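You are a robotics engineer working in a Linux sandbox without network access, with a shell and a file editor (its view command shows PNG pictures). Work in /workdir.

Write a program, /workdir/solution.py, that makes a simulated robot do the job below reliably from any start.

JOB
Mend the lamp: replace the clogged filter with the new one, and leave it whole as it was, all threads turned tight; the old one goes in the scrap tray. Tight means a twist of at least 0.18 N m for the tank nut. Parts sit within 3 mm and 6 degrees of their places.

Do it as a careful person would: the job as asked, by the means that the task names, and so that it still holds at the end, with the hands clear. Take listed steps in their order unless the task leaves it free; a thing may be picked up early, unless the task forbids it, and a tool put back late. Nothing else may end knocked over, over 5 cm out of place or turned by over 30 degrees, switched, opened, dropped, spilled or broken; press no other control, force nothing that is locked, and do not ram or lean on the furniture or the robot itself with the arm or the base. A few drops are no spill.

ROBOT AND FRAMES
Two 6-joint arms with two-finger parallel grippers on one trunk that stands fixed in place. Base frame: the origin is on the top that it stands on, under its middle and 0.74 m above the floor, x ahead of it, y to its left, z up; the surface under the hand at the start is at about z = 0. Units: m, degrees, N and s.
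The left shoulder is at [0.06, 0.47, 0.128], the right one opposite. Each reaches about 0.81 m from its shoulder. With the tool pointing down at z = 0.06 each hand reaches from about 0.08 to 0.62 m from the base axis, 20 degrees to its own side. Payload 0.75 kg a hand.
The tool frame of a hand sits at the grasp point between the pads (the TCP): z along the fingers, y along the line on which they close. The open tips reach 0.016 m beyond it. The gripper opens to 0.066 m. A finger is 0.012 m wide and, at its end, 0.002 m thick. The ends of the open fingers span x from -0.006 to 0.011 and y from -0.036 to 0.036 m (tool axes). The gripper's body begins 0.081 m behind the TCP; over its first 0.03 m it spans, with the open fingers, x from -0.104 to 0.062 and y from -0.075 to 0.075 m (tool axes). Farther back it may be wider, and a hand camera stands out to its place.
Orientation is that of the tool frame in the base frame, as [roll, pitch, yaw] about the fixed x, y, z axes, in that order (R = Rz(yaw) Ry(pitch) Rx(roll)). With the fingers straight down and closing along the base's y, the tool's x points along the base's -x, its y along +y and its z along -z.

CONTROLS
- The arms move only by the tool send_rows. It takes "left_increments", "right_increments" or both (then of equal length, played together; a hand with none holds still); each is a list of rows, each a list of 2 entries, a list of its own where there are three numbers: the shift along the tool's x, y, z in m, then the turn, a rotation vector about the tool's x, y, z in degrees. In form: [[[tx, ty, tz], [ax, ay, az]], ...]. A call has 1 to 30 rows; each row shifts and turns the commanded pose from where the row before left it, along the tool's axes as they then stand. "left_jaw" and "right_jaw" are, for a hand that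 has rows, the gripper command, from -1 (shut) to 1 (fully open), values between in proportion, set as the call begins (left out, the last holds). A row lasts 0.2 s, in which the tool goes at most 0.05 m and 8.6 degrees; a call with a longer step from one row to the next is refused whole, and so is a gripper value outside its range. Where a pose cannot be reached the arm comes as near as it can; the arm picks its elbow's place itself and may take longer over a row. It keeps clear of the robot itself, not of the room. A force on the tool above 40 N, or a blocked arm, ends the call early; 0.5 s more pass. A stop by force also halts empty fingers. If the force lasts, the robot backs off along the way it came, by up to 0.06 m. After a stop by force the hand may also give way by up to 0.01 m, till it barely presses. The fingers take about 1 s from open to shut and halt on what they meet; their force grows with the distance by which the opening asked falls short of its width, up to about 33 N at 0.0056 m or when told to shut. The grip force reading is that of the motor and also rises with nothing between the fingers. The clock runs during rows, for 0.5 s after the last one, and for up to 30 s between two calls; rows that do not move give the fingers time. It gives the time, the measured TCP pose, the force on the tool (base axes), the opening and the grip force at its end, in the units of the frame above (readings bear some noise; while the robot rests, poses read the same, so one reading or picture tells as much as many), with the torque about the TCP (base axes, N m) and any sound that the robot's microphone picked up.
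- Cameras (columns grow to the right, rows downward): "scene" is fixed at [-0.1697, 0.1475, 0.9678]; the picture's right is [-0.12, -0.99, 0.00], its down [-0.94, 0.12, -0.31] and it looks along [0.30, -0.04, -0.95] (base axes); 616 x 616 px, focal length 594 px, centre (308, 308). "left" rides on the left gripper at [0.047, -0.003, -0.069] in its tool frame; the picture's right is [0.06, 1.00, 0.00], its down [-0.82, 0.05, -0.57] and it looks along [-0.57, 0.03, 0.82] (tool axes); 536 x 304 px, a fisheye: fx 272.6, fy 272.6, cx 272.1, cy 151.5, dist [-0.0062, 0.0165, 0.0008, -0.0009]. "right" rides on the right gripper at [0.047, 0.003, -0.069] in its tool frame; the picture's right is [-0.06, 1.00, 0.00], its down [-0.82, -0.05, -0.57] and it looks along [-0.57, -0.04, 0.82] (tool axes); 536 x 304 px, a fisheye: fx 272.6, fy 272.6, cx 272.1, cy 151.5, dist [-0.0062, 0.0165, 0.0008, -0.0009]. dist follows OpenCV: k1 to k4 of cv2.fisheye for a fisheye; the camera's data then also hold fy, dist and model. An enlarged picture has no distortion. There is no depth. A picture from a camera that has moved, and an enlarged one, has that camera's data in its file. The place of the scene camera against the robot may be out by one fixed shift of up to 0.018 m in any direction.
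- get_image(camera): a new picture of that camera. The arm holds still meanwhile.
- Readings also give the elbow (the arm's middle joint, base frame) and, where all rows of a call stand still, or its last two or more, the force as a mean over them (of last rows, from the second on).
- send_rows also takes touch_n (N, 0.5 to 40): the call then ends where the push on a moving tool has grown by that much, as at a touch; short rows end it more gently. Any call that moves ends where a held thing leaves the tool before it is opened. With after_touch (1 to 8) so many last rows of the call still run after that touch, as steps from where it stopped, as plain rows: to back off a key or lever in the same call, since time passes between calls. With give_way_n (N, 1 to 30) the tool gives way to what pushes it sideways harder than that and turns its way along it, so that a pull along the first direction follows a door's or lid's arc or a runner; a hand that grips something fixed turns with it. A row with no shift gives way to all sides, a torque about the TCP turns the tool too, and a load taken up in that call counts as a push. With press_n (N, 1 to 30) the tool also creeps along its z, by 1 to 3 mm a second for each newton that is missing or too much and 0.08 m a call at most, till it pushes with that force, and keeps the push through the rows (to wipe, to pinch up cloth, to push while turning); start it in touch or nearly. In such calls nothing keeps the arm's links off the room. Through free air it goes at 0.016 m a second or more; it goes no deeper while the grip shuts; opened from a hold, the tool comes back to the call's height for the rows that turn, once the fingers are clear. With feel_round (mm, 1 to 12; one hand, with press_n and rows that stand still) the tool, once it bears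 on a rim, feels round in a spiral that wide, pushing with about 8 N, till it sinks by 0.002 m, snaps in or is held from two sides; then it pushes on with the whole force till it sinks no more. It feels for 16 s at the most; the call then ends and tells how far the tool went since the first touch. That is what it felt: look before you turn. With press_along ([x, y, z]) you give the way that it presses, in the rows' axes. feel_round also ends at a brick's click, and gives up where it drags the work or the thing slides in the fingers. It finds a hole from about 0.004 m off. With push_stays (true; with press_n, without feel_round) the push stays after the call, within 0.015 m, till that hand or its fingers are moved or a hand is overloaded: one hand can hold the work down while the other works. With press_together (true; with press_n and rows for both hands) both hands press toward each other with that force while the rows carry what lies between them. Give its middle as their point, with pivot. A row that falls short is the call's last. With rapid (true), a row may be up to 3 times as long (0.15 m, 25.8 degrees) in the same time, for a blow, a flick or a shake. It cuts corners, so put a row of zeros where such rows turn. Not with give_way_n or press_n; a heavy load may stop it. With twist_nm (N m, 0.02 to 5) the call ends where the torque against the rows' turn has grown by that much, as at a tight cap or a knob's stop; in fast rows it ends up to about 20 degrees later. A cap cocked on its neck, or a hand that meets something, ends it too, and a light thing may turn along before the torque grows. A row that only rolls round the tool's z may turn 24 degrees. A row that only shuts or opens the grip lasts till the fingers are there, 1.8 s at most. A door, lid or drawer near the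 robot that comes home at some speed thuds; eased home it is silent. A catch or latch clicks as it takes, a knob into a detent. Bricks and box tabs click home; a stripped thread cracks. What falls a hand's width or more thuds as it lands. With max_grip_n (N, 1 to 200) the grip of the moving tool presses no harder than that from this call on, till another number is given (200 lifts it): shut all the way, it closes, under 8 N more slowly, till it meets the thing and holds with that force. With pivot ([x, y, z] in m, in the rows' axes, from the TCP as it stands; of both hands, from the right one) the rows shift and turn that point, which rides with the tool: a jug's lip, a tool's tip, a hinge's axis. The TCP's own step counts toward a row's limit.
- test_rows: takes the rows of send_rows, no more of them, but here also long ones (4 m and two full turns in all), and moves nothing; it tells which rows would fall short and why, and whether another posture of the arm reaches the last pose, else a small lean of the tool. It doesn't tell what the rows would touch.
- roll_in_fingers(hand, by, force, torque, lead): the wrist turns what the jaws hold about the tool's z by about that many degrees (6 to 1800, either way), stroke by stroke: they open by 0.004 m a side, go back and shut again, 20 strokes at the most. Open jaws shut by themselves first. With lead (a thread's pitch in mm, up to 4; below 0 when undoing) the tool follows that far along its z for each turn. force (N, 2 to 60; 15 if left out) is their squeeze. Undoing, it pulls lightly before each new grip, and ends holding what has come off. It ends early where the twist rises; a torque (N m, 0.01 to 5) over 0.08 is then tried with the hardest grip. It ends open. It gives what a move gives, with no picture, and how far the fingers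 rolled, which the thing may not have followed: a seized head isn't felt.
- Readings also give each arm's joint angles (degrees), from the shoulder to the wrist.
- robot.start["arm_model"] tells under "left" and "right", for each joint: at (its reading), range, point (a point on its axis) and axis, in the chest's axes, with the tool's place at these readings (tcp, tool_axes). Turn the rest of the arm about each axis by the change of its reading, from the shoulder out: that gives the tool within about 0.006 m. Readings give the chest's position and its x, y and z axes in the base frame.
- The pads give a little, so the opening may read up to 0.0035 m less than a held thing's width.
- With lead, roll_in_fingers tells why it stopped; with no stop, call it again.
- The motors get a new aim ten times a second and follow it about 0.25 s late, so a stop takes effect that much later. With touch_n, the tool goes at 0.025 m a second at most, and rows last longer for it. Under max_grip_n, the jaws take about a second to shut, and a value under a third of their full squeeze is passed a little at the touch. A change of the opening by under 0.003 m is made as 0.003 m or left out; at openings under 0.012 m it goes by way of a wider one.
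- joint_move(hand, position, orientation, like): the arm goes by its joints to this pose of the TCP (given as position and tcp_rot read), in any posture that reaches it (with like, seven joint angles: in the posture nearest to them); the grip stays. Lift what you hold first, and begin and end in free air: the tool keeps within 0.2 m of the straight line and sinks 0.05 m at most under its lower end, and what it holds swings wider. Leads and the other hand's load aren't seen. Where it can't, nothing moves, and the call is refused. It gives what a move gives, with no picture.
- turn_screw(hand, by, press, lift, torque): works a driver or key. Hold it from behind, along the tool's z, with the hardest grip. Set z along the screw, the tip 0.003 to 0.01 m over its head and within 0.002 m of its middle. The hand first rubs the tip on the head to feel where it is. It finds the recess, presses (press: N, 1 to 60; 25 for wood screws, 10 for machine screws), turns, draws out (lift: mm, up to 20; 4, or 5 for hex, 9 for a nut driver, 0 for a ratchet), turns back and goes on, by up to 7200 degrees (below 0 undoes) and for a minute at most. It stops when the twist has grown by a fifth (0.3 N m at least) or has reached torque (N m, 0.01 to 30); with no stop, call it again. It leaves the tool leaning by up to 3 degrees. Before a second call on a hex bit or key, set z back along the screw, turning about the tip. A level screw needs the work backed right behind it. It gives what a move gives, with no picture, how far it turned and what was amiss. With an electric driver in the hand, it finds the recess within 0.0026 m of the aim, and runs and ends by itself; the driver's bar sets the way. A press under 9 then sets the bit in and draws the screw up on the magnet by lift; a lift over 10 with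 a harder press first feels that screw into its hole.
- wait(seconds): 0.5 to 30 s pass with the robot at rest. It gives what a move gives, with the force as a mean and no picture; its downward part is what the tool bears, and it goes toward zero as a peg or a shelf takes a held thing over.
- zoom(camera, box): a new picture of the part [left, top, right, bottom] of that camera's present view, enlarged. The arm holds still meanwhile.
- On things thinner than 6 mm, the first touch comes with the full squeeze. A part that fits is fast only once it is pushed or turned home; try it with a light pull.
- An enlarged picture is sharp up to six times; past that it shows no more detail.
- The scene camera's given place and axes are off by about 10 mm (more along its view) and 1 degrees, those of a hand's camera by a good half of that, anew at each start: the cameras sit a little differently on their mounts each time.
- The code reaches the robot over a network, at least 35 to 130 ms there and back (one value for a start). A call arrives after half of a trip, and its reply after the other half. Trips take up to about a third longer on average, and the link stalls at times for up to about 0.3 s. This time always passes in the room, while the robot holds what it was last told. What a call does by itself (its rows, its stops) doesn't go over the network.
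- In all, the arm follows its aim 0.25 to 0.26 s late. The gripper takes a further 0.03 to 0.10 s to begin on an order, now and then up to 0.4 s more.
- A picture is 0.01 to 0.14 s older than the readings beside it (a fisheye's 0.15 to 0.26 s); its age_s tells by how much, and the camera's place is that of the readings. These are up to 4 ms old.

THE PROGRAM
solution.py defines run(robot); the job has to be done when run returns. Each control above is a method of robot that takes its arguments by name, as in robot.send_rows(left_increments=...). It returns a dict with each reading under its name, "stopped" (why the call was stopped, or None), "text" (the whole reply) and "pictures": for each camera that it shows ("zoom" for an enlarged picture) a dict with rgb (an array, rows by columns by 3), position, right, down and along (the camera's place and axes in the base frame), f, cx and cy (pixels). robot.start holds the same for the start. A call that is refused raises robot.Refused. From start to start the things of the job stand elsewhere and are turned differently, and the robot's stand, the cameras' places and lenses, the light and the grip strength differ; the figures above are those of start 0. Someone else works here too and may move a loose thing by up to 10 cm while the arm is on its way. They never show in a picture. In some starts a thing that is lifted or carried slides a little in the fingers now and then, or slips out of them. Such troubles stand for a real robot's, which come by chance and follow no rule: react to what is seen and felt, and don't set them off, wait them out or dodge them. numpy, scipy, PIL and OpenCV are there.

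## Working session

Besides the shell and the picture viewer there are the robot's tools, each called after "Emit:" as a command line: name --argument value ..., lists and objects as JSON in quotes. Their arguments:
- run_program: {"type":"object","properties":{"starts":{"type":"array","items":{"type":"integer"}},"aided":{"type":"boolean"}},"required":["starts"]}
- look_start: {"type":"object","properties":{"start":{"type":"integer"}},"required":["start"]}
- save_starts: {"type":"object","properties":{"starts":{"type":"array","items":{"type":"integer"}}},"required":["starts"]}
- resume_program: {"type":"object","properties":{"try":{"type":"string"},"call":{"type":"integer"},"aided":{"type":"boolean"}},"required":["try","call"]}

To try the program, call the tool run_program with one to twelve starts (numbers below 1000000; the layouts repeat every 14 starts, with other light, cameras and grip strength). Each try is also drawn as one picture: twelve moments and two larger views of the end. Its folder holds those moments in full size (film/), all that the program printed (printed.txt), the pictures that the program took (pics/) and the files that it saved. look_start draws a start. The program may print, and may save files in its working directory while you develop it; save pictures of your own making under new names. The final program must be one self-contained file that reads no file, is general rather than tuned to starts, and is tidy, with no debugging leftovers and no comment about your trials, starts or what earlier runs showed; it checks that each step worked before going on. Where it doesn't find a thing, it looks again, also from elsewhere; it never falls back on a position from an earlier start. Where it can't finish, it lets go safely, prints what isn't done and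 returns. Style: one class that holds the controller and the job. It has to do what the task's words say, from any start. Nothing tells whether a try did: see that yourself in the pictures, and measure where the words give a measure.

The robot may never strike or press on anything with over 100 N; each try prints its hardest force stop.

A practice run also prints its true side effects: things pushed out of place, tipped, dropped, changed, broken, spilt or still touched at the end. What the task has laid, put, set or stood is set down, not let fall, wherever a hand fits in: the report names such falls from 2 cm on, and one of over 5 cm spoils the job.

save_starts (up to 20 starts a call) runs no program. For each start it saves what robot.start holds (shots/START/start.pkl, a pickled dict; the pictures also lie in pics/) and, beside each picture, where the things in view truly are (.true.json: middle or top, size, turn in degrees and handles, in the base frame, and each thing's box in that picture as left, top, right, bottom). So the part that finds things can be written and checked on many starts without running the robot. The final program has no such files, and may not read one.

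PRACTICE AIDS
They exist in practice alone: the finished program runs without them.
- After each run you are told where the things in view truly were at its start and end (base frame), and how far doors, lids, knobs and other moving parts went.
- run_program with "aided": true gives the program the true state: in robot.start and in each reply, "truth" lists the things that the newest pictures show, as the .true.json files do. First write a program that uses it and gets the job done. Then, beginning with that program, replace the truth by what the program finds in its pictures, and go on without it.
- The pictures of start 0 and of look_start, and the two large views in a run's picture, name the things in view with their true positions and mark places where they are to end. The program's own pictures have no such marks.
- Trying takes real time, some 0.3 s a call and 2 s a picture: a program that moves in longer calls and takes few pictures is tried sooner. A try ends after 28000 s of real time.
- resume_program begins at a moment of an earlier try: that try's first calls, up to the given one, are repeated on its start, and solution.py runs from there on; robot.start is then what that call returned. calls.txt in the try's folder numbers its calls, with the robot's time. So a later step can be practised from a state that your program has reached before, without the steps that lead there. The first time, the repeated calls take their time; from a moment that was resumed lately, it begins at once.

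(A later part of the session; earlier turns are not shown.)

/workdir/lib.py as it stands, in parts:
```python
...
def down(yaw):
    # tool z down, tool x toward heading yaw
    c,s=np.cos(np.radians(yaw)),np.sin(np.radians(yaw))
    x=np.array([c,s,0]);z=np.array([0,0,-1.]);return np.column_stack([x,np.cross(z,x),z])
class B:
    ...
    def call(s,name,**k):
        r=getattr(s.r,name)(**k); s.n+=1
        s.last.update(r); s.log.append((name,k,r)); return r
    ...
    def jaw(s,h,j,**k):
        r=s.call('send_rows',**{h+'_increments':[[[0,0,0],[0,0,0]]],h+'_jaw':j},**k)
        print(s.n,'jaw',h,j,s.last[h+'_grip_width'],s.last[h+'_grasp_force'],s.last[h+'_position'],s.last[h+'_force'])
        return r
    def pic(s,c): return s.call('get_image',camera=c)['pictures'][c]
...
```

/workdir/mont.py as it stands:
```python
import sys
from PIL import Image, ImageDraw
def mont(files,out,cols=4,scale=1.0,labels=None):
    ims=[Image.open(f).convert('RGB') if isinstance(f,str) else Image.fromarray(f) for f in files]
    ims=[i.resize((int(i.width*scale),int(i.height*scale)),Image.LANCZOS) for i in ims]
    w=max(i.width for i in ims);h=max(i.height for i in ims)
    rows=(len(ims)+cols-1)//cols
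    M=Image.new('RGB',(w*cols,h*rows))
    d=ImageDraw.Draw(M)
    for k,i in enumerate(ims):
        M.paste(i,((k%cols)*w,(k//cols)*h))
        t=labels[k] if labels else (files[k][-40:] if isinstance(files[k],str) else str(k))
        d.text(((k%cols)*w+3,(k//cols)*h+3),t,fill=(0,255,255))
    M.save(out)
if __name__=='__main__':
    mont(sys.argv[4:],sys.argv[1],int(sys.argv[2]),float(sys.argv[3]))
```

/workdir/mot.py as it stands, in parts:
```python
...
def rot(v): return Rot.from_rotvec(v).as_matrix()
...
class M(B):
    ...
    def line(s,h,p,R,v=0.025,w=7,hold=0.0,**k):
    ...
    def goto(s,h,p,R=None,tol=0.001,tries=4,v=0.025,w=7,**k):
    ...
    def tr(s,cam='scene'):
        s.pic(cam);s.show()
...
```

```bash
cd /workdir; d=$(ls -d runs/* | tail -1); cat $d/printed.txt | cut -c1-200; python3 mont.py m1.png 3 1 $(ls $d/pics/*zoom.png | tail -5) $(ls $d/pics/*right.png | tail -1)
```

```text
3 goto right [ 0.167 -0.024  0.18 ] err [-2.7 -2.3 15.3] dq [ 0.41 -2.19  0.42 -0.33 -0.26  0.  ] [ 1 -1 -1  0  1 -1] F [-0.3, 1.2, -6.9] 
4 goto right [ 0.19 -0.18  0.18] err [-1.1  1.4  4.5] dq [ 0.03 -0.72 -0.09  0.41 -0.32 -0.14] [-1 -1  1  1 -1 -1] F [3.3, 9.7, -0.7] 
5 goto right [ 0.19 -0.18  0.06] err [ 1.8 -0.3 -1.5] dq [-0.1   0.41 -0.18 -0.42  0.05  0.03] [ 0  1  1 -1 -1  0] F [0.6, 0.6, 4.2] 
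6 goto right [ 0.19 -0.18  0.06] err [-0.7  0.7  0. ] dq [ 0.15 -0.12  0.16  0.04 -0.35  0.03] [ 1 -1  1  1  0  0] F [5.1, 9.7, -2.3] 
  | de pot [0.172, -0.033, 0.064] -121.0 0  | r tank [0.167, -0.03, 0.079] -120.0 0  | nk nut [0.193, -0.184, 0.042] 44.0 4
8 goto right [ 0.19  -0.18   0.035] err [-1.6  0.3  0.4] dq [ 0.21 -0.26  0.26  0.16 -0.27  0.01] [-1  1  1  0 -1  0] F [-1.1, 1.8, 9.1] 
9 goto right [ 0.19  -0.18   0.035] err [-1.4  0.4  0.2] dq [ 0.12 -0.06  0.04  0.29  0.02 -0.36] [-1  1 -1 -1  1  0] F [-6.9, -6.9, 3.3] 
  | de pot [0.172, -0.033, 0.064] -121.0 0  | r tank [0.167, -0.03, 0.079] -120.0 0  | nk nut [0.193, -0.185, 0.017] 43.0 0
11 jaw right 1 0.0655 0.0 [0.1889, -0.1799, 0.0351] [2.4, 1.4, 1.3]
12 goto right [ 0.19 -0.18  0.18] err [ 1.  -2.  -0.3] dq [-0.4  -0.14  0.21  0.14  0.11 -0.43] [-1 -1 -1  0  1  1] F [0.3, 1.6, -6.2] 
  | de pot [0.172, -0.033, 0.064] -121.0 0  | r tank [0.167, -0.03, 0.079] -120.0 0  | nk nut [0.193, -0.185, 0.017] 44.0 0
14 goto right [ 0.169 -0.029  0.18 ] err [-0.3 -0.8 -2.2] dq [ 0.07  0.27  0.01 -0.14  0.3   0.28] [ 1  1 -1 -1  1  1] F [-2.8, -13.4, -5.0] 
15 goto right [ 0.169 -0.029  0.18 ] err [0.6 0.8 1.6] dq [ 0.04  0.15 -0.53 -0.19  0.33 -0.16] [-1 -1  0  1 -1 -1] F [-0.5, 1.4, -5.1] 
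18 goto right [ 0.169 -0.029  0.118] err [2.2 4.4 3.6] dq [-0.14  0.21 -1.03  0.   -0.   -0.24] [ 0  1  1  1 -1  0] F [-0.2, 2.4, 5.3] 
19 goto right [ 0.169 -0.029  0.118] err [0.9 1.7 0.9] dq [-0.1   0.06 -0.27  0.1  -0.18 -0.12] [ 1 -1  1  0  0  1] F [2.9, 14.6, 0.1] 
20 goto right [ 0.169 -0.029  0.118] err [ 1.1 -0.8  0.1] dq [-0.12 -0.12  0.17 -0.1  -0.07 -0.19] [ 1  0  1 -1  1  0] F [3.6, 16.5, -0.4] 
21 goto right [ 0.169 -0.029  0.118] err [-0.6 -1.3  0.7] dq [ 0.01 -0.16  0.11  0.05  0.27 -0.1 ] [ 1  0 -1  1  1  1] F [0.4, -0.6, -7.2] 
24 jaw right -1 0.0293 32.9 [0.1674, -0.029, 0.1204] [2.9, 11.2, 0.0]
  | de pot [0.172, -0.034, 0.065] -121.0 1  | r tank [0.167, -0.032, 0.08] -120.0 1  | nk nut [0.193, -0.185, 0.017] 44.0 0
27 goto right [ 0.169 -0.029  0.13 ] err [-1.   0.2 -2.3] dq [ 0.05  0.18  0.17  0.17 -0.2   0.12] [-1 -1 -1 -1  1  0] F [0.0, 2.4, -9.1] 
  | de pot [0.172, -0.034, 0.065] -121.0 1  | r tank [0.167, -0.032, 0.087] -120.0 0  | nk nut [0.193, -0.185, 0.017] 44.0 0
29 goto right [ 0.169 -0.029  0.145] err [-1.1 -1.1 -2.2] dq [ 0.05  0.04  0.37  0.12 -0.07  0.03] [-1 -1 -1 -1  1  0] F [-1.0, 4.1, -9.7] 
  | de pot [0.172, -0.034, 0.065] -121.0 1  | r tank [0.167, -0.033, 0.102] -120.0 0  | nk nut [0.193, -0.185, 0.017] 44.0 0  | filter [0.172, -0.034, 0.06] -121.0 1
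31 goto right [ 0.169 -0.029  0.16 ] err [-0.1 -0.3 -1.4] dq [ 0.07  0.09  0.13 -0.14 -0.05  0.38] [-1 -1 -1 -1  1  0] F [0.6, 3.9, -9.4] 
  | de pot [0.173, -0.034, 0.065] -121.0 1  | er cup [0.172, -0.034, 0.065] -122.0 1  | r tank [0.168, -0.032, 0.118] -120.0 1  | nk nut [0.193, -0.185, 0.017] 44.0 0  | filter [0.172, -0.034, 0.06] -
33 goto right [ 0.169 -0.029  0.175] err [-0.8 -0.8 -0.2] dq [ 0.13 -0.15  0.26 -0.12 -0.04  0.43] [-1 -1 -1  1  1 -1] F [0.7, 1.4, -9.6] 
  | de pot [0.172, -0.033, 0.064] -121.0 0  | er cup [0.172, -0.034, 0.064] -122.0 0  | r tank [0.168, -0.033, 0.135] -120.0 1  | nk nut [0.193, -0.185, 0.017] 44.0 0  | filter [0.172, -0.034, 0.059] 
35 goto right [ 0.169 -0.029  0.19 ] err [ 0.9 -0.6 -0. ] dq [-0.04 -0.12  0.18 -0.19 -0.11 -0.24] [-1  0 -1  1  1 -1] F [-0.3, 1.3, -9.4] 
  | de pot [0.172, -0.033, 0.064] -121.0 0  | er cup [0.172, -0.034, 0.064] -122.0 0  | r tank [0.169, -0.033, 0.149] -119.0 1  | nk nut [0.193, -0.185, 0.017] 44.0 0  | filter [0.172, -0.034, 0.059] 
37 goto right [ 0.169 -0.029  0.205] err [0.7 0.  2.3] dq [-0.12 -0.17 -0.19  0.07  0.06 -0.01] [ 1  1 -1  1  1  1] F [-3.0, -15.3, -8.4] 
  | de pot [0.172, -0.033, 0.064] -121.0 0  | er cup [0.172, -0.034, 0.064] -122.0 0  | r tank [0.169, -0.032, 0.167] -120.0 1  | nk nut [0.193, -0.185, 0.017] 44.0 0  | filter [0.172, -0.034, 0.059] 
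39 goto right [ 0.169 -0.029  0.22 ] err [0.1 0.  1. ] dq [-0.04 -0.21  0.12  0.07 -0.21  0.06] [ 1  1 -1 -1  1  0] F [-4.0, -15.9, -9.0] 
  | de pot [0.172, -0.033, 0.064] -121.0 0  | er cup [0.172, -0.034, 0.064] -122.0 0  | r tank [0.169, -0.032, 0.18] -119.0 1  | nk nut [0.193, -0.185, 0.017] 44.0 0  | filter [0.172, -0.034, 0.059] -
[{'name': 'carbide pot', 'centre': [0.172, -0.033, 0.064], 'size': [0.082, 0.082, 0.128], 'yaw': -121.0, 'tilt': 0, 'foot_top_z': [0.0, 0.128]}, {'name': 'filter', 'centre': [0.009, 0.206, 0.021], 'si
```

View /workdir/m1.png

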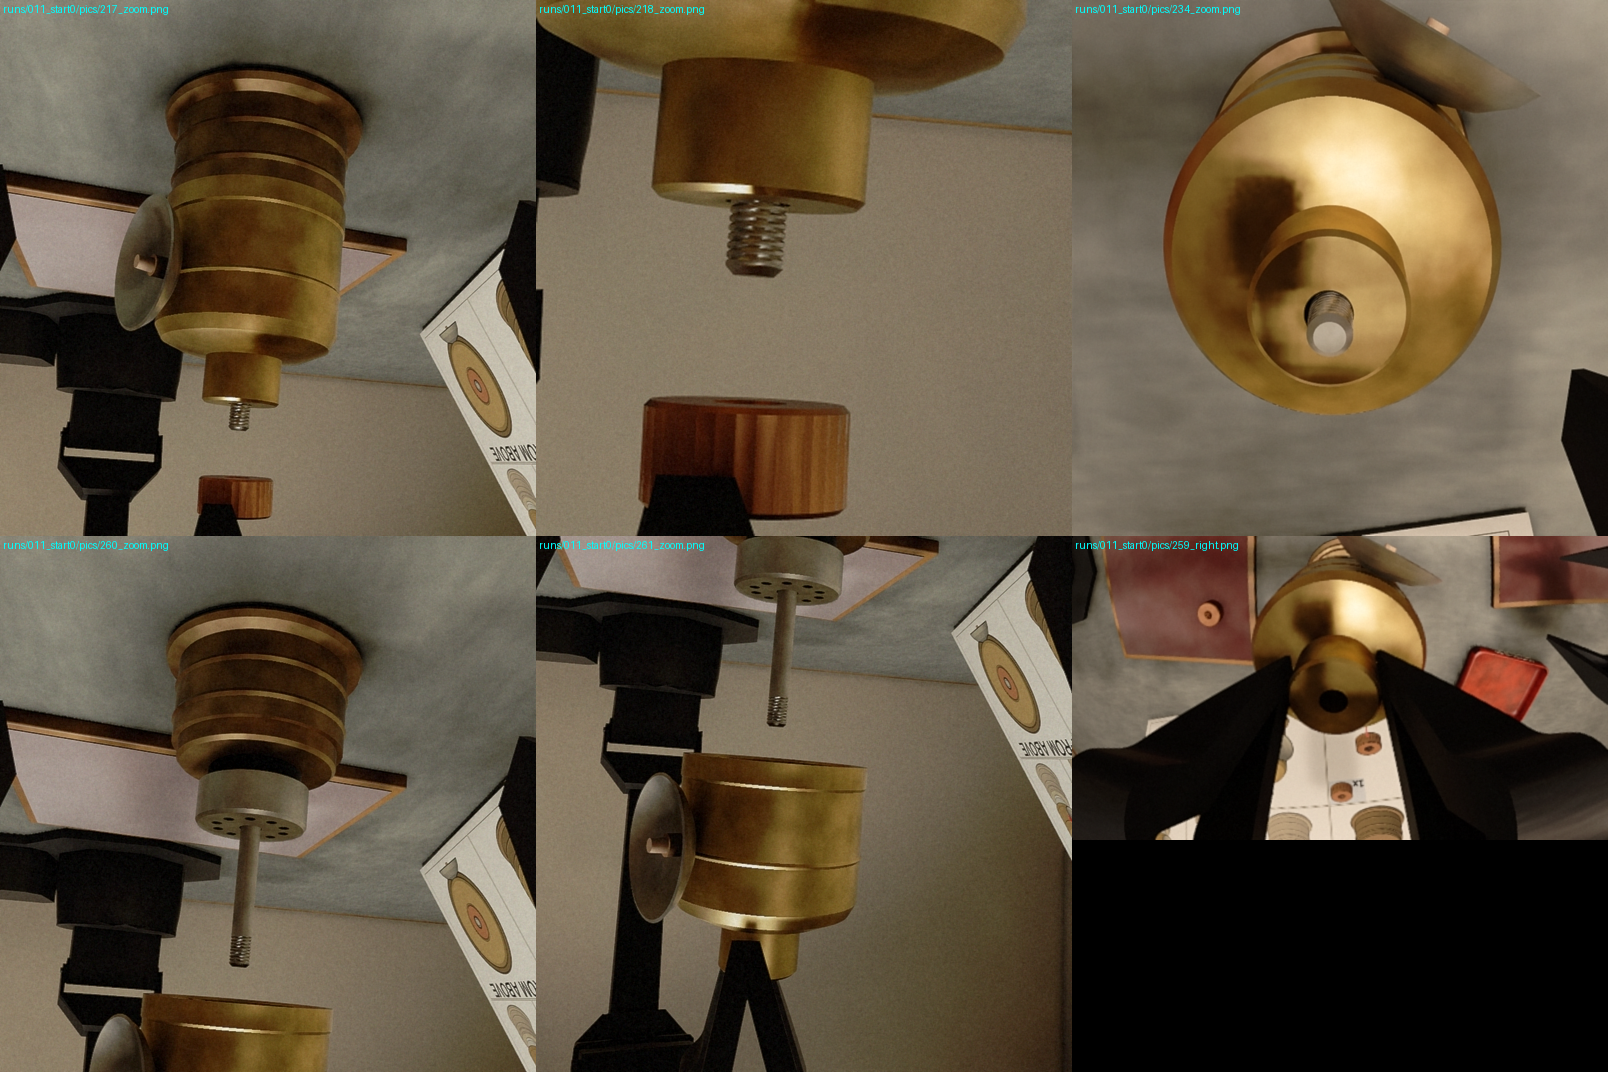

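```bash
cd /workdir; tail -1 runs/011_start0/calls.txt; cat > solution.py <<'E'
import sys,os
sys.path.insert(0,'/workdir')
from mot import *
def run(robot):
    b=M(robot)
    h='right';b.quiet=True
    def under(tag):
        b.goto(h,[0.2,-0.03,0.25],down(180),tries=1)
        b.goto(h,[0.2,-0.03,0.26],rot([np.radians(55),0,0])@down(180),tries=1)
        b.pic('left');b.call('zoom',camera='left',box=[140,104,340,304])
        b.goto(h,[0.2,-0.03,0.25],down(180),tries=1)
    under('tank')
    b.goto(h,[0.15,-0.25,0.22],down(180),tries=1)
    b.goto(h,[0.15,-0.25,0.11],down(180),tries=2);b.tr()
    b.goto(h,[0.15,-0.25,0.089],down(180),tries=2);b.tr()
    b.jaw(h,1);b.goto(h,[0.15,-0.25,0.18],down(180),tries=1)
    b.pic(h);b.call('zoom',camera=h,box=[170,0,370,200])
    P=np.array([0.169,-0.029,0])
    b.goto(h,P+[0,0,0.18],down(180),tries=2)
    b.pic(h);b.call('zoom',camera=h,box=[190,0,360,170])
    b.goto(h,P+[0,0,0.10],down(180),tries=2);b.pic(h)
    b.goto(h,P+[0,0,0.077],down(180));b.pic(h);b.pic('left')
    b.jaw(h,-1,max_grip_n=12);b.tr('left');b.pic(h)
    for z in np.arange(0.09,0.17,0.015):
        b.goto(h,P+[0,0,z],down(180),tries=1,v=0.006);b.tr('left')
    b.pic(h)
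    b.call('zoom',camera='left',box=[170,20,370,220])
    under('cup')
    b.goto(h,[0.11,-0.16,0.2],down(180),tries=1)
    b.goto(h,[0.11,-0.16,0.05],down(180),tries=2);b.tr()
    b.goto(h,[0.11,-0.16,0.031],down(180),tries=2);b.tr()
    b.jaw(h,1);b.goto(h,[0.11,-0.16,0.1],down(180),tries=1)
    b.pic(h);b.call('zoom',camera=h,box=[170,0,370,200])
    b.goto(h,[0.15,-0.16,0.18],down(180),tries=1)
    b.goto(h,P+[0,0,0.18],down(180),tries=2)
    b.pic(h);b.call('zoom',camera=h,box=[190,0,360,170])
    b.goto(h,P+[0,0,0.072],down(180));b.pic(h);b.pic('left')
    b.jaw(h,-1,max_grip_n=12);b.tr('left');b.pic(h)
    for z in np.arange(0.09,0.17,0.015):
        b.goto(h,P+[0,0,z],down(180),tries=1,v=0.006);b.tr('left')
    b.pic(h);b.call('zoom',camera=h,box=[170,0,370,200])
    b.call('zoom',camera='left',box=[170,20,370,220])
E
```

```text
227 224.5 s zoom
```

Emit:
resume_program --try "011_start0" --call 227 --aided true

```text
start 0: the program ran to its end; ended at 293 s after 87 calls; force stops 0; side effects: cb worn filter is still touched; picture: runs/012_start0/film.png
truly, at the start (base frame, m): carbide pot middle [0.166, -0.025, 0.064], turned -160.0 degrees; filter middle [0.009, 0.206, 0.021], turned -47.0 degrees; water tank middle [0.164, -0.02, 0.079], turned -160.0 degrees; tank nut middle [0.166, -0.025, 0.125], turned -160.0 degrees; scrap tray top [0.317, 0.166, 0.004], turned -103.0 degrees; carbide lamp leaflet middle [0.424, -0.16, 0.133], turned -83.0 degrees; scrap tray middle [0.317, 0.166, 0.011], turned -103.0 degrees; carbide lamp parts board middle [0.134, -0.235, 0.005], turned -99.0 degrees; carbide lamp parts board middle [0.076, 0.23, 0.005], turned -83.0 degrees
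truly, at the end (base frame, m): carbide pot middle [0.173, -0.035, 0.064], turned -121.0 degrees; filter middle [0.009, 0.206, 0.021], turned -47.0 degrees; filter cup middle [0.112, -0.165, 0.018], turned -121.0 degrees; water tank middle [0.148, -0.255, 0.049], turned -118.0 degrees; tank nut middle [0.193, -0.185, 0.017], turned 43.0 degrees; clogged filter middle [0.173, -0.036, 0.155], turned -120.0 degrees; scrap tray top [0.317, 0.166, 0.004], turned -103.0 degrees; carbide lamp parts board middle [0.076, 0.23, 0.005], turned -83.0 degrees; scrap tray middle [0.317, 0.166, 0.011], turned -103.0 degrees; carbide lamp parts board middle [0.134, -0.235, 0.005], turned -99.0 degrees; carbide lamp leaflet middle [0.424, -0.16, 0.133], turned -83.0 degrees
-0.185, 0.017] 43.0 0  | filter [0.173, -0.036, 0.059] -121.0 0
  | de pot [0.172, -0.035, 0.064] -121.0 0  | er cup [0.174, -0.036, 0.135] -120.0 1  | r tank [0.148, -0.252, 0.049] -120.0 0  | nk nut [0.193, -0.185, 0.017] 43.0 0  | filter [0.173, -0.036, 0.059] -121.0 0
  | de pot [0.172, -0.035, 0.064] -121.0 0  | er cup [0.174, -0.035, 0.151] -120.0 1  | r tank [0.148, -0.252, 0.049] -120.0 0  | nk nut [0.193, -0.185, 0.017] 43.0 0  | filter [0.173, -0.036, 0.059] -121.0 0
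  | de pot [0.172, -0.035, 0.064] -121.0 0  | er cup [0.113, -0.166, 0.035] -120.0 1  | r tank [0.148, -0.252, 0.049] -120.0 0  | nk nut [0.193, -0.185, 0.017] 43.0 0  | filter [0.173, -0.036, 0.059] -121.0 0
  | de pot [0.172, -0.035, 0.064] -121.0 0  | er cup [0.112, -0.165, 0.018] -121.0 0  | r tank [0.148, -0.252, 0.049] -120.0 0  | nk nut [0.193, -0.185, 0.017] 43.0 0  | filter [0.173, -0.036, 0.059] -121.0 0
57 jaw right 1 0.0655 0.0 [0.1086, -0.1586, 0.0308] [0.9, 4.3, 1.2]
70 jaw right -1 0.034 9.3 [0.1684, -0.0294, 0.0696] [-2.2, -5.5, 1.0]
  | de pot [0.172, -0.035, 0.064] -121.0 0  | er cup [0.112, -0.165, 0.018] -121.0 0  | r tank [0.148, -0.255, 0.049] -118.0 0  | nk nut [0.193, -0.185, 0.017] 43.0 0  | filter [0.172, -0.036, 0.059] -121.0 0
  | de pot [0.172, -0.035, 0.064] -121.0 0  | er cup [0.112, -0.165, 0.018] -121.0 0  | r tank [0.148, -0.255, 0.049] -118.0 0  | nk nut [0.193, -0.185, 0.017] 43.0 0  | filter [0.173, -0.035, 0.078] -120.0 0
  | de pot [0.172, -0.035, 0.064] -121.0 0  | er cup [0.112, -0.165, 0.018] -121.0 0  | r tank [0.148, -0.255, 0.049] -118.0 0  | nk nut [0.193, -0.185, 0.017] 43.0 0  | filter [0.173, -0.035, 0.094] -120.0 0
  | de pot [0.172, -0.035, 0.064] -121.0 0  | er cup [0.112, -0.165, 0.018] -121.0 0  | r tank [0.148, -0.255, 0.049] -118.0 0  | nk nut [0.193, -0.185, 0.017] 43.0 0  | filter [0.173, -0.035, 0.108] -120.0 0
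  | de pot [0.172, -0.035, 0.064] -121.0 0  | er cup [0.112, -0.165, 0.018] -121.0 0  | r tank [0.148, -0.255, 0.049] -118.0 0  | nk nut [0.193, -0.185, 0.017] 43.0 0  | filter [0.173, -0.035, 0.125] -120.0 0
  | de pot [0.173, -0.035, 0.064] -121.0 0  | er cup [0.112, -0.165, 0.018] -121.0 0  | r tank [0.148, -0.255, 0.049] -118.0 0  | nk nut [0.193, -0.185, 0.017] 43.0 0  | filter [0.174, -0.034, 0.14] -120.0 0
  | de pot [0.173, -0.035, 0.064] -121.0 0  | er cup [0.112, -0.165, 0.018] -121.0 0  | r tank [0.148, -0.255, 0.049] -118.0 0  | nk nut [0.193, -0.185, 0.017] 43.0 0  | filter [0.173, -0.036, 0.155] -120.0 1
```

```bash
cd /workdir; d=$(ls -d runs/* | tail -1); grep jaw $d/printed.txt | cut -c1-200; python3 mont.py m1.png 3 1 $(ls $d/pics/*zoom.png | tail -9)
```

```text
13 jaw right 1 0.066 0.0 [0.1508, -0.2503, 0.09] [-0.6, -0.9, -2.0]
29 jaw right -1 0.044 10.3 [0.1684, -0.0288, 0.0793] [1.2, 5.9, -0.1]
57 jaw right 1 0.0655 0.0 [0.1086, -0.1586, 0.0308] [0.9, 4.3, 1.2]
70 jaw right -1 0.034 9.3 [0.1684, -0.0294, 0.0696] [-2.2, -5.5, 1.0]
```

View /workdir/m1.png

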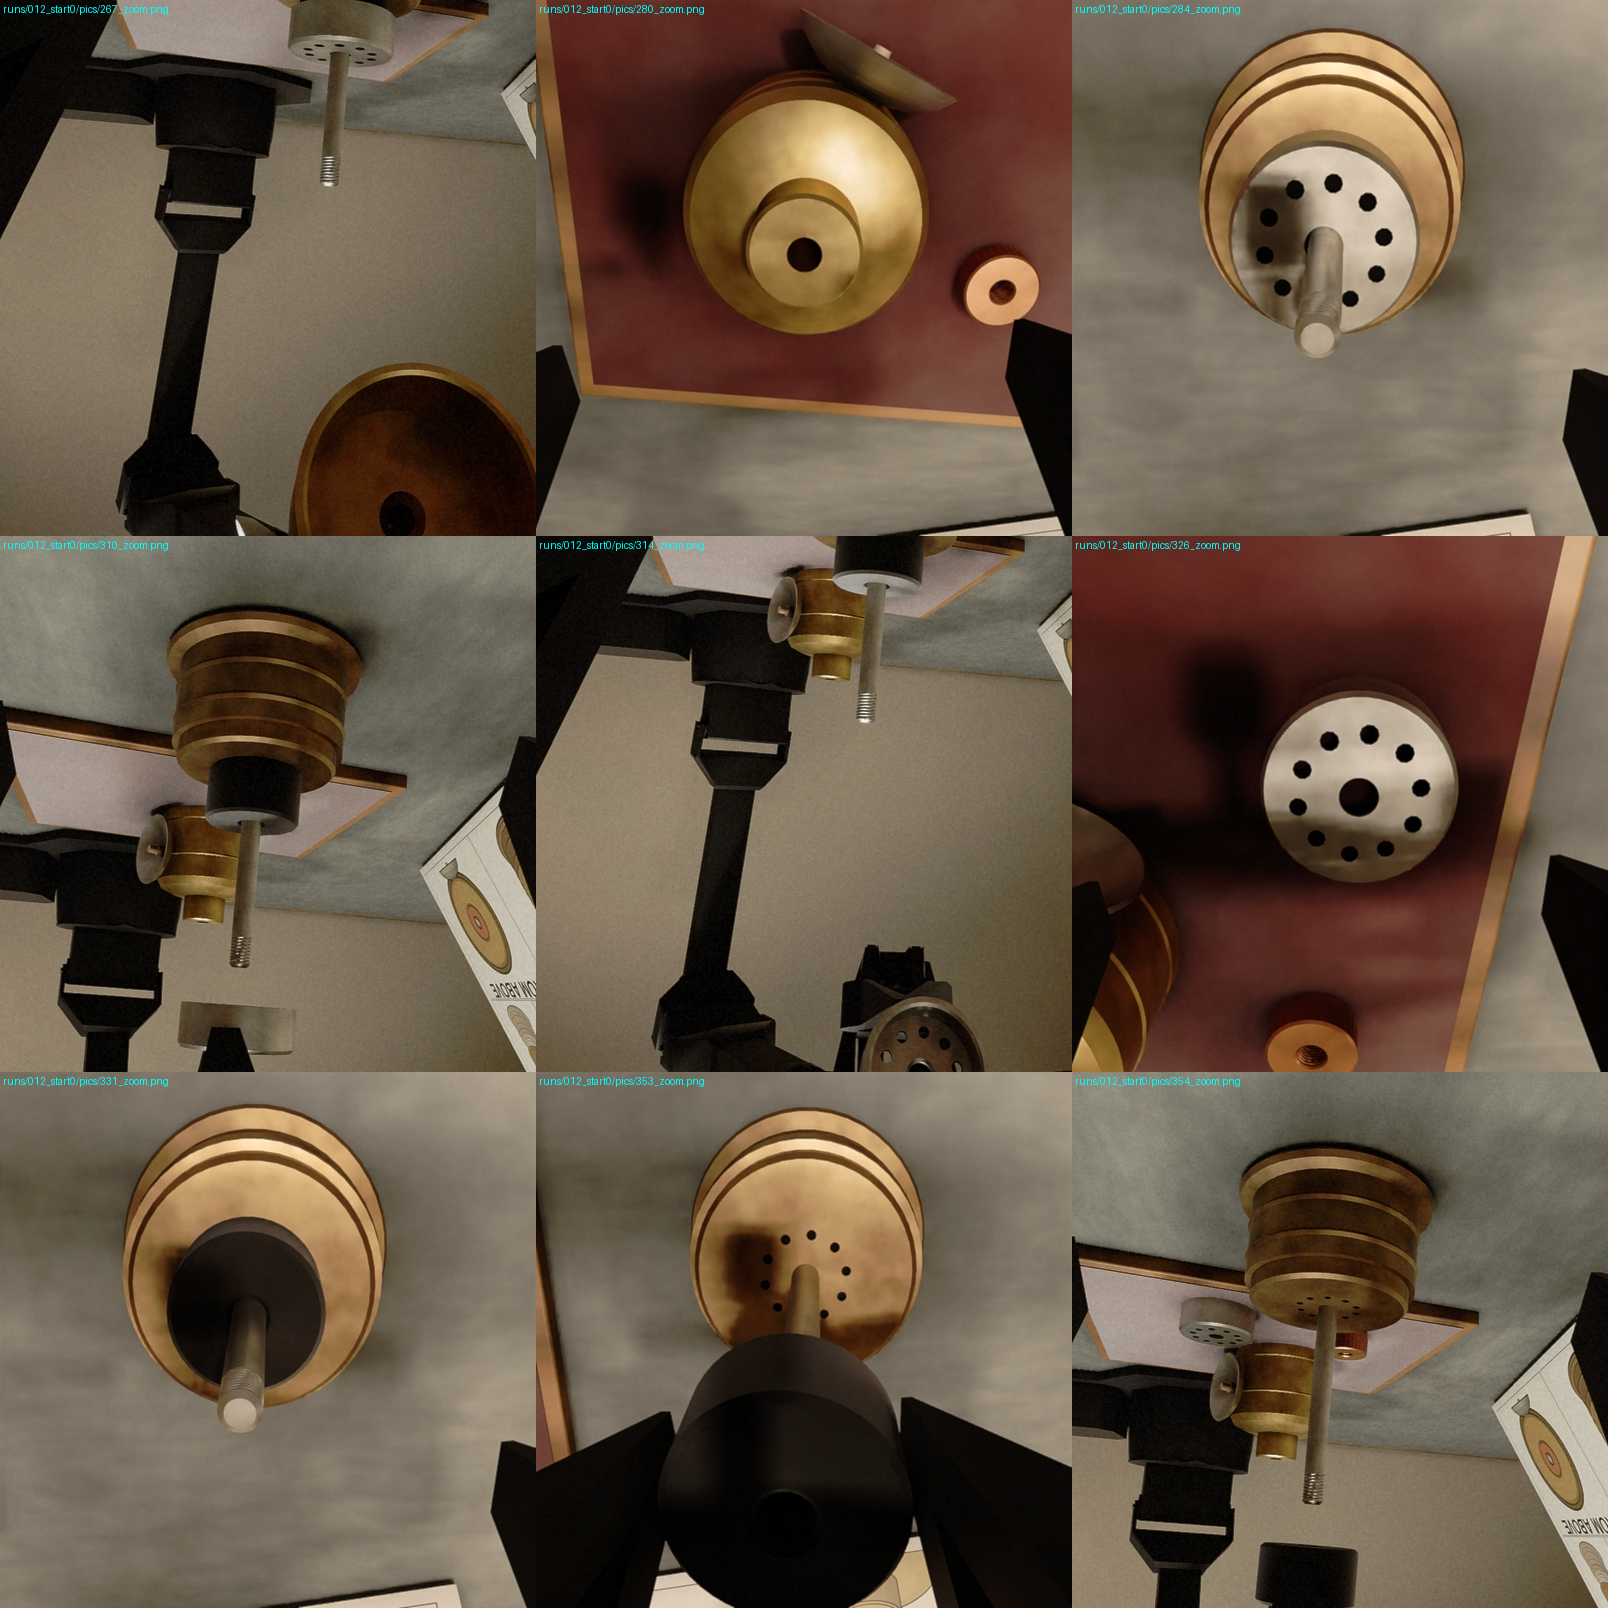

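```bash
cd /workdir; cat > vis.py <<'E'
import numpy as np, cv2, json
from scipy.spatial.transform import Rotation as Rot
UP=np.array([0,0,1.])
def unit(v): return v/np.linalg.norm(v,axis=-1,keepdims=True)
def rot(v): return Rot.from_rotvec(v).as_matrix()
def upright(axis):
    c=np.cross(UP,axis);s=np.linalg.norm(c)
    return np.eye(3) if s<1e-9 else rot(c/s*np.arctan2(s,axis[2]))
def view(pic):
    img=np.sqrt(np.asarray(pic['rgb'],np.float32)+6)
    return dict(rgb=np.asarray(pic['rgb']),img=img,o=np.array(pic['position'],float),R=Rot.from_matrix(np.array([pic['right'],pic['down'],pic['along']],float)).as_matrix(),f=pic['f'],c=np.array([pic['cx'],pic['cy']],float),dist=pic.get('dist') if pic.get('model')=='fisheye' else None)
def load(f):
    d=json.load(open(f[:-4]+'.json'));d['rgb']=cv2.imread(f)[:,:,::-1].copy();return view(d)
def project(v,P):
    d=(P-v['o'])@v['R'].T
    if v['dist'] is None: return v['c']-.5+v['f']*d[...,:2]/np.maximum(d[...,2:],1e-4)
    r=np.hypot(d[...,0],d[...,1])+1e-12;t=np.arctan2(r,d[...,2]);k=v['dist'];t2=t*t
    return v['c']-.5+v['f']*(t*(1+t2*(k[0]+t2*(k[1]+t2*(k[2]+t2*k[3]))))/r)[...,None]*d[...,:2]
def ray(v,uv):
    x=(np.asarray(uv,float)-v['c']+.5)/v['f']
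    if v['dist'] is None: return unit(np.concatenate([x,np.ones_like(x[...,:1])],-1))@v['R']
    r=np.linalg.norm(x,axis=-1)+1e-12;t=r.copy();k=v['dist']
    for _ in range(6):
        t2=t*t;t=r/(1+t2*(k[0]+t2*(k[1]+t2*(k[2]+t2*k[3]))))
    return np.concatenate([x*(np.sin(t)/r)[...,None],np.cos(t)[...,None]],-1)@v['R']
def sample(img,uv):
    m=uv.reshape(-1,2).astype(np.float32);n=len(m);w=1024
    m=np.concatenate([m,np.zeros(((-n)%w,2),np.float32)]).reshape(-1,w,2)
    out=cv2.remap(img,m,None,cv2.INTER_LINEAR,borderMode=cv2.BORDER_REPLICATE)
    return out.reshape(m.shape[0]*w,-1)[:n].reshape(uv.shape[:-1]+(-1,))
def hidden(prof,eye,P):
    """points P (part frame) that the solid with this profile hides from eye"""
    d=unit(eye-P);t=np.geomspace(.0006,.2,48)
    Q=P[:,None]+d[:,None]*t[:,None]
    z=np.maximum.accumulate(prof[:,1])+np.arange(len(prof))*1e-8
    return (np.hypot(Q[...,0],Q[...,1])<np.interp(Q[...,2],z,prof[:,0],0,0)-2e-5)[:,:].any(1)
def outline(prof,eye,step):
    """visible rim and silhouette points with tangents and (vertex, vertex, share) in the part's frame"""
    P,T,I=[],[],[]
    for i,(r,z,use) in enumerate(prof):
        if use:
            n=int(np.clip(2*np.pi*r/step,12,160));a=(np.arange(n)+.5)*2*np.pi/n
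            P.append(np.c_[r*np.cos(a),r*np.sin(a),np.full(n,z)]);T.append(np.c_[-np.sin(a),np.cos(a),np.zeros(n)]);I.append(np.c_[np.full(n,i),np.full(n,i),np.zeros(n)])
    rho,phi=np.hypot(eye[0],eye[1]),np.arctan2(eye[1],eye[0])
    for i,((r0,z0,_),(r1,z1,_)) in enumerate(zip(prof,prof[1:])):
        if z1-z0<.002: continue
        c=(r0+(r1-r0)/(z1-z0)*(eye[2]-z0))/max(rho,1e-9)
        if abs(c)>=1: continue
        n=int(max(2,(z1-z0)*np.sqrt(1-c*c)*rho/np.linalg.norm(eye-[0,0,z0])/step*1.5));s=(np.arange(n)+.5)/n
        for a in(phi+np.arccos(c),phi-np.arccos(c)):
            A=np.array([r0*np.cos(a),r0*np.sin(a),z0]);B=np.array([r1*np.cos(a),r1*np.sin(a),z1])
            P.append(A+s[:,None]*(B-A));T.append(np.tile(unit(B-A),(n,1)));I.append(np.c_[np.full(n,i),np.full(n,i+1),s])
    P,T,I=np.vstack(P),np.vstack(T),np.vstack(I)
    ok=~hidden(prof,eye,P)
    return P[ok],T[ok],I[ok]
def draw(v,items,out=None,scale=1):
    im=cv2.resize(v['rgb'][:,:,::-1],None,fx=scale,fy=scale,interpolation=cv2.INTER_CUBIC)
    im=(255*(im/255.)**.7).astype(np.uint8)
    for prof,p,a,col in items:
        R=upright(a);d=np.linalg.norm(v['o']-p)
        P,T,_=outline(prof,(v['o']-p)@R,7*d/v['f']/scale)
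        for u in (project(v,P@R.T+p)+.5)*scale-.5:
            if np.abs(u).max()<5000: cv2.circle(im,(int(round(u[0]*8)),int(round(u[1]*8))),6,col,-1,cv2.LINE_AA,3)
    if out: cv2.imwrite(out,im)
    return im
E
cat > clk.py <<'E'
import sys,cv2,numpy as np
# enlarged crops with a grid
def crop(f,box,s):
    im=cv2.imread(f)[box[1]:box[3],box[0]:box[2]]
    im=(255*(im/255.)**.65).astype(np.uint8)
    im=cv2.resize(im,None,fx=s,fy=s,interpolation=cv2.INTER_CUBIC)
    for x in range((box[0]//20+1)*20,box[2],20): cv2.putText(im,str(x),((x-box[0])*s-10,10),0,.35,(255,255,0));cv2.line(im,((x-box[0])*s,12),((x-box[0])*s,20),(255,255,0))
    for y in range((box[1]//20+1)*20,box[3],20): cv2.putText(im,str(y),(0,(y-box[1])*s+3),0,.35,(255,255,0));cv2.line(im,(22,(y-box[1])*s),(30,(y-box[1])*s),(255,255,0))
    return im
E
tail -1 runs/012_start0/calls.txt
cat > solution.py <<'E'
import sys,os
sys.path.insert(0,'/workdir')
from mot import *
def run(robot):
    b=M(robot);b.quiet=True
    h='left'
    # level side views for measuring
    def side(p,pitch,yaw,boxes):
        b.goto(h,p,down(yaw)@Rot.from_euler('y',-pitch,degrees=True).as_matrix(),tries=1)
        b.pic(h)
        for bx in boxes: b.call('zoom',camera=h,box=bx)
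    b.call('zoom',camera=h,box=[215,25,325,135])
    b.call('zoom',camera=h,box=[220,140,310,230])
    b.call('zoom',camera=h,box=[200,75,280,155])
    side([0.172,0.09,0.06],50,90,[[170,20,370,220],[190,50,350,210],[210,150,330,270]])
E
```

```text
314 293.3 s zoom
```

Emit:
resume_program --try "012_start0" --call 314 --aided true

```text
start 0: the program ran to its end; ended at 295 s after 8 calls; force stops 0; side effects: cb worn filter is still touched; picture: runs/013_start0/film.png
truly, at the start (base frame, m): carbide pot middle [0.166, -0.025, 0.064], turned -160.0 degrees; filter middle [0.009, 0.206, 0.021], turned -47.0 degrees; water tank middle [0.164, -0.02, 0.079], turned -160.0 degrees; tank nut middle [0.166, -0.025, 0.125], turned -160.0 degrees; scrap tray top [0.317, 0.166, 0.004], turned -103.0 degrees; carbide lamp leaflet middle [0.424, -0.16, 0.133], turned -83.0 degrees; scrap tray middle [0.317, 0.166, 0.011], turned -103.0 degrees; carbide lamp parts board middle [0.134, -0.235, 0.005], turned -99.0 degrees; carbide lamp parts board middle [0.076, 0.23, 0.005], turned -83.0 degrees
truly, at the end (base frame, m): carbide pot middle [0.173, -0.035, 0.064], turned -121.0 degrees; filter middle [0.009, 0.206, 0.021], turned -47.0 degrees; filter cup middle [0.112, -0.165, 0.018], turned -121.0 degrees; water tank middle [0.148, -0.255, 0.049], turned -118.0 degrees; tank nut middle [0.193, -0.185, 0.017], turned 43.0 degrees; clogged filter middle [0.173, -0.036, 0.155], turned -120.0 degrees; scrap tray top [0.317, 0.166, 0.004], turned -103.0 degrees; scrap tray middle [0.317, 0.166, 0.011], turned -103.0 degrees; carbide lamp parts board middle [0.076, 0.23, 0.005], turned -83.0 degrees; carbide lamp parts board middle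 [0.134, -0.235, 0.005], turned -99.0 degrees; carbide lamp leaflet middle [0.424, -0.16, 0.133], turned -83.0 degrees
```

```bash
cd /workdir; d=$(ls -d runs/* | tail -1); python3 mont.py m1.png 3 1 $(ls $d/pics/*zoom.png | tail -6)
```

```text
(no output)
```

View /workdir/m1.png

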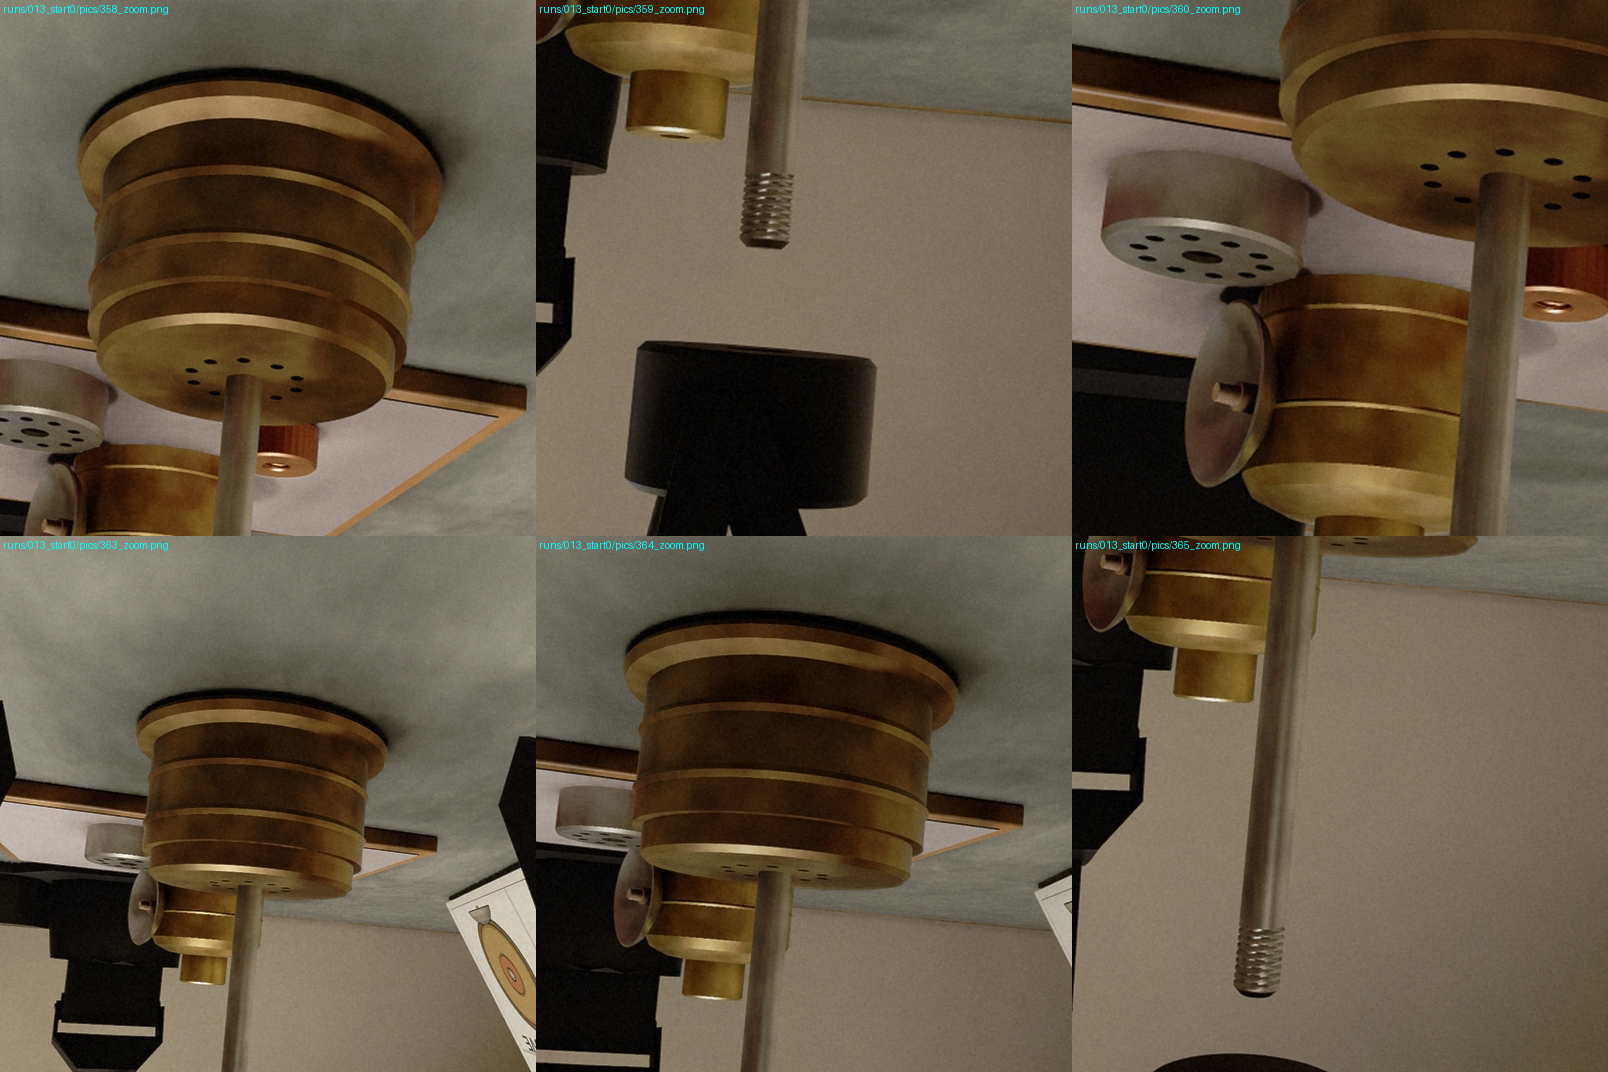

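```bash
cd /workdir; cat >> vis.py <<'E'
def edges(v,P,T,reach):
    """for model points: pixel, normal, signed distance to the best edge nearby, its strength"""
    uv=project(v,P);t=unit(project(v,P+1e-4*T)-uv+1e-12);n=np.c_[-t[:,1],t[:,0]]
    L=int(np.ceil(reach))+4;s=np.arange(-L,L+1)
    prof=sample(v['img'],uv[:,None,None]+n[:,None,None]*s[:,None,None]+t[:,None,None]*np.array([-2.,-1,0,1,2])[:,None]).mean(2)
    g=np.linalg.norm(2*(prof[:,3:-1]-prof[:,1:-3])+prof[:,4:]-prof[:,:-4],axis=2)/8
    a,b,c=g[:,:-2],g[:,1:-1],g[:,2:];s=s[3:-3]
    k=np.argmax(np.where((b>=a)&(b>=c),np.sqrt(b)*np.exp(-.5*(s/(.6*reach))**2),0),1);i=np.arange(len(P))
    a,b,c=a[i,k],b[i,k],c[i,k]
    d=s[k]+np.clip(.5*(a-c)/np.minimum(a-2*b+c,-1e-9),-.5,.5)
    h,w=v['img'].shape[:2]
    inside=(uv>3).all(1)&(uv<[w-4,h-4]).all(1)&((P-v['o'])@v['R'][2]>.01)
    noise=np.percentile(g[inside],30) if inside.any() else 1
    return uv,n,d,np.clip((b/noise-2.5)/3,0,1)*inside,inside
def fit(views,prof,p,a,reaches=(14,9,6,4,3,2,2),sig=(.02,.02,.02,.1,.1),dbg=None):
    p0,a0=p.copy(),a.copy();mid=.5*(prof[:,1].min()+prof[:,1].max())
    for reach in reaches:
        R=upright(a);J,D,W,I,X=[],[],[],[],[]
        for v in views:
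            P,T,idx=outline(prof,(v['o']-p)@R,6*np.linalg.norm(v['o']-p-a*mid)/v['f'])
            Pw=P@R.T+p
            uv,n,d,w,ins=edges(v,Pw,T@R.T,reach)
            G=np.stack([((project(v,Pw+1e-5*e)-uv)*n).sum(1)*1e5 for e in np.eye(3)],1)
            J.append(np.c_[G,np.cross(Pw-p,G)@R[:,:2]][ins]);D.append(d[ins]);W.append(w[ins]);I.append(idx[ins])
            X.append(np.c_[((G@R)[:,:2]*unit(P[:,:2])).sum(1),G@a][ins])
        J,D,W=np.vstack(J),np.concatenate(D),np.concatenate(W)
        pr=1/np.array(sig)**2;e=np.r_[p0-p,np.cross(a,a0)@R[:,:2]];x=np.zeros(5)
        for c in (reach,reach/2,reach/3,reach/3):
            w=W/(1+((D-J@x)/c)**2)**2
            H=J.T@(J*w[:,None])/4+np.diag(pr);x=np.linalg.solve(H,J.T@(w*D)/4+pr*e)
        p=p+x[:3];a=rot(R[:,:2]@x[3:])@a
    if dbg is not None: dbg.update(J=J,D=D-J@x,w=w,I=np.vstack(I),X=np.vstack(X))
    return p,a,float((W*np.exp(-.5*(D-J@x)**2)).sum()/max(len(W),1)),np.linalg.inv(H)
def response(v,blur):
    key=('grad',blur)
    if key not in v:
        im=cv2.GaussianBlur(v['img'],(0,0),blur)
        gx,gy=cv2.Sobel(im,-1,1,0)/8,cv2.Sobel(im,-1,0,1)/8
        xx,yy,xy=(gx*gx).sum(2),(gy*gy).sum(2),(gx*gy).sum(2)
        m=xx+yy;k=m+(.35/blur)**2
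        t=np.dstack([(xx-yy)/k,2*xy/k]);t[:2]=t[-2:]=0;t[:,:2]=t[:,-2:]=0
        v[key]=t
    return v[key]
def scores(v,prof,p,a,shifts,blur,n=150):
    R=upright(a);P,T,_=outline(prof,(v['o']-p)@R,.002)
    k=np.linspace(0,len(P)-1,min(n,len(P))).astype(int);P=P[k]@R.T+p;T=T[k]@R.T
    t=unit(project(v,P+1e-4*T)-project(v,P)+1e-12)
    o=np.c_[t[:,1]**2-t[:,0]**2,-2*t[:,0]*t[:,1]]
    return (sample(response(v,blur),project(v,P[None]+shifts[:,None]))*o).sum(2).mean(1)
def locate(views,prof,p,a,span=.02,depth=(0,),sig=(.02,.02,.02,.1,.1),best=3):
    v=views[0];mid=p+a*prof[:,1].mean();d=mid-v['o'];px=np.linalg.norm(d)/v['f'];d=unit(d)
    e1=unit(np.cross(d,v['R'][0]));e2=np.cross(d,e1)
    step=max(span/20,2*px);g=np.arange(-span,span+1e-9,step)
    S=np.array([x*e1+y*e2+z*d for z in depth for x in g for y in g])
    sc=scores(v,prof,p,a,S,round(max(1,.5*step/px),1))
    out=[]
    for _ in range(best):
        k=np.argmax(sc);out.append(fit(views,prof,p+S[k],a,sig=sig))
        sc[np.linalg.norm(S-S[k],axis=1)<2.5*step]=-1
    return max(out,key=lambda r:r[2])
E
cat > shapes.py <<'E'
import numpy as np
mm=lambda L:np.array(L,float)*[.001,.001,1]
S=dict(
pot=mm([(41,0,1),(41,3,1),(35,5.5,1),(35,15.5,1),(36,17,1),(35,18.5,1),(35,31.5,1),(36,33,1),(35,34.5,1),(35,40,1),(33,40,1),(33,46.8,1),(31.8,48,1),(4,48,1),(4,126.8,0),(2.8,128,1)]),
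tank=mm([(36,0,1),(36,7,1),(35,8,1),(35,31,1),(35.8,32,1),(35,33,1),(35,50,1),(32,56,1),(15,62,1),(15,77,1),(14,78,1),(4.75,78,1)]),
nut=mm([(13,0,1),(14,1,1),(14,13,1),(13,14,1),(4.3,14,1)]),
cup=mm([(22.5,0,1),(22.5,15.5,1),(21.5,16.5,1),(4.75,16.5,1)]),
filt=mm([(18,0,1),(19,1,1),(19,21,1),(18,22,1),(6,22,1)]))
E
cat > t1.py <<'E'
from vis import *
from shapes import S
np.set_printoptions(precision=4,suppress=True)
r13='runs/013_start0/pics/';r12='runs/012_start0/pics/';r11='runs/011_start0/pics/'
ims=[]
for fs,name,p in (([r12+'354_zoom.png',r13+'358_zoom.png',r13+'359_zoom.png'],'pot',[.173,-.035,0]),([r13+'363_zoom.png',r13+'364_zoom.png',r13+'365_zoom.png'],'pot',[.173,-.035,0]),([r11+'261_zoom.png'],'tank',[.173,-.035,.141]),([r12+'280_zoom.png'],'tank',[.153,-.255,.01])):
    V=[load(f) for f in fs]
    p,a,q,C=locate(V,S[name],np.array(p),UP,.03,(-.02,-.01,0,.01,.02))
    print(name,p,a,q,np.sqrt(np.diag(C))*1000)
    for v in V[-2:]: ims.append(draw(v,[(S[name],p,a,(0,255,0))]))
cv2.imwrite('m1.png',np.vstack([np.hstack(ims[:3]),np.hstack(ims[3:6])]))
E
time python3 t1.py
```

```text
pot [ 0.1646 -0.0237 -0.0066] [-0.0299 -0.0178  0.9994] 0.46449131997238385 [0.0538 0.2271 0.1123 1.7469 0.7131]
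pot [ 0.1687 -0.0293 -0.0026] [-0.0164  0.0176  0.9997] 0.3045485281548112 [0.066  0.2177 0.0608 1.8165 1.0298]
tank [ 0.1619 -0.066   0.1473] [-0.0282  0.0399  0.9988] 0.4349873895964834 [0.251  0.9526 0.1843 4.4269 3.6716]
tank [ 0.1588 -0.2518  0.0203] [-0.0472 -0.0235  0.9986] 0.4797619363312315 [0.1596 0.2107 0.3001 3.7564 3.3949]
real	0m3.011s
user	0m2.791s
sys	0m0.324s
```

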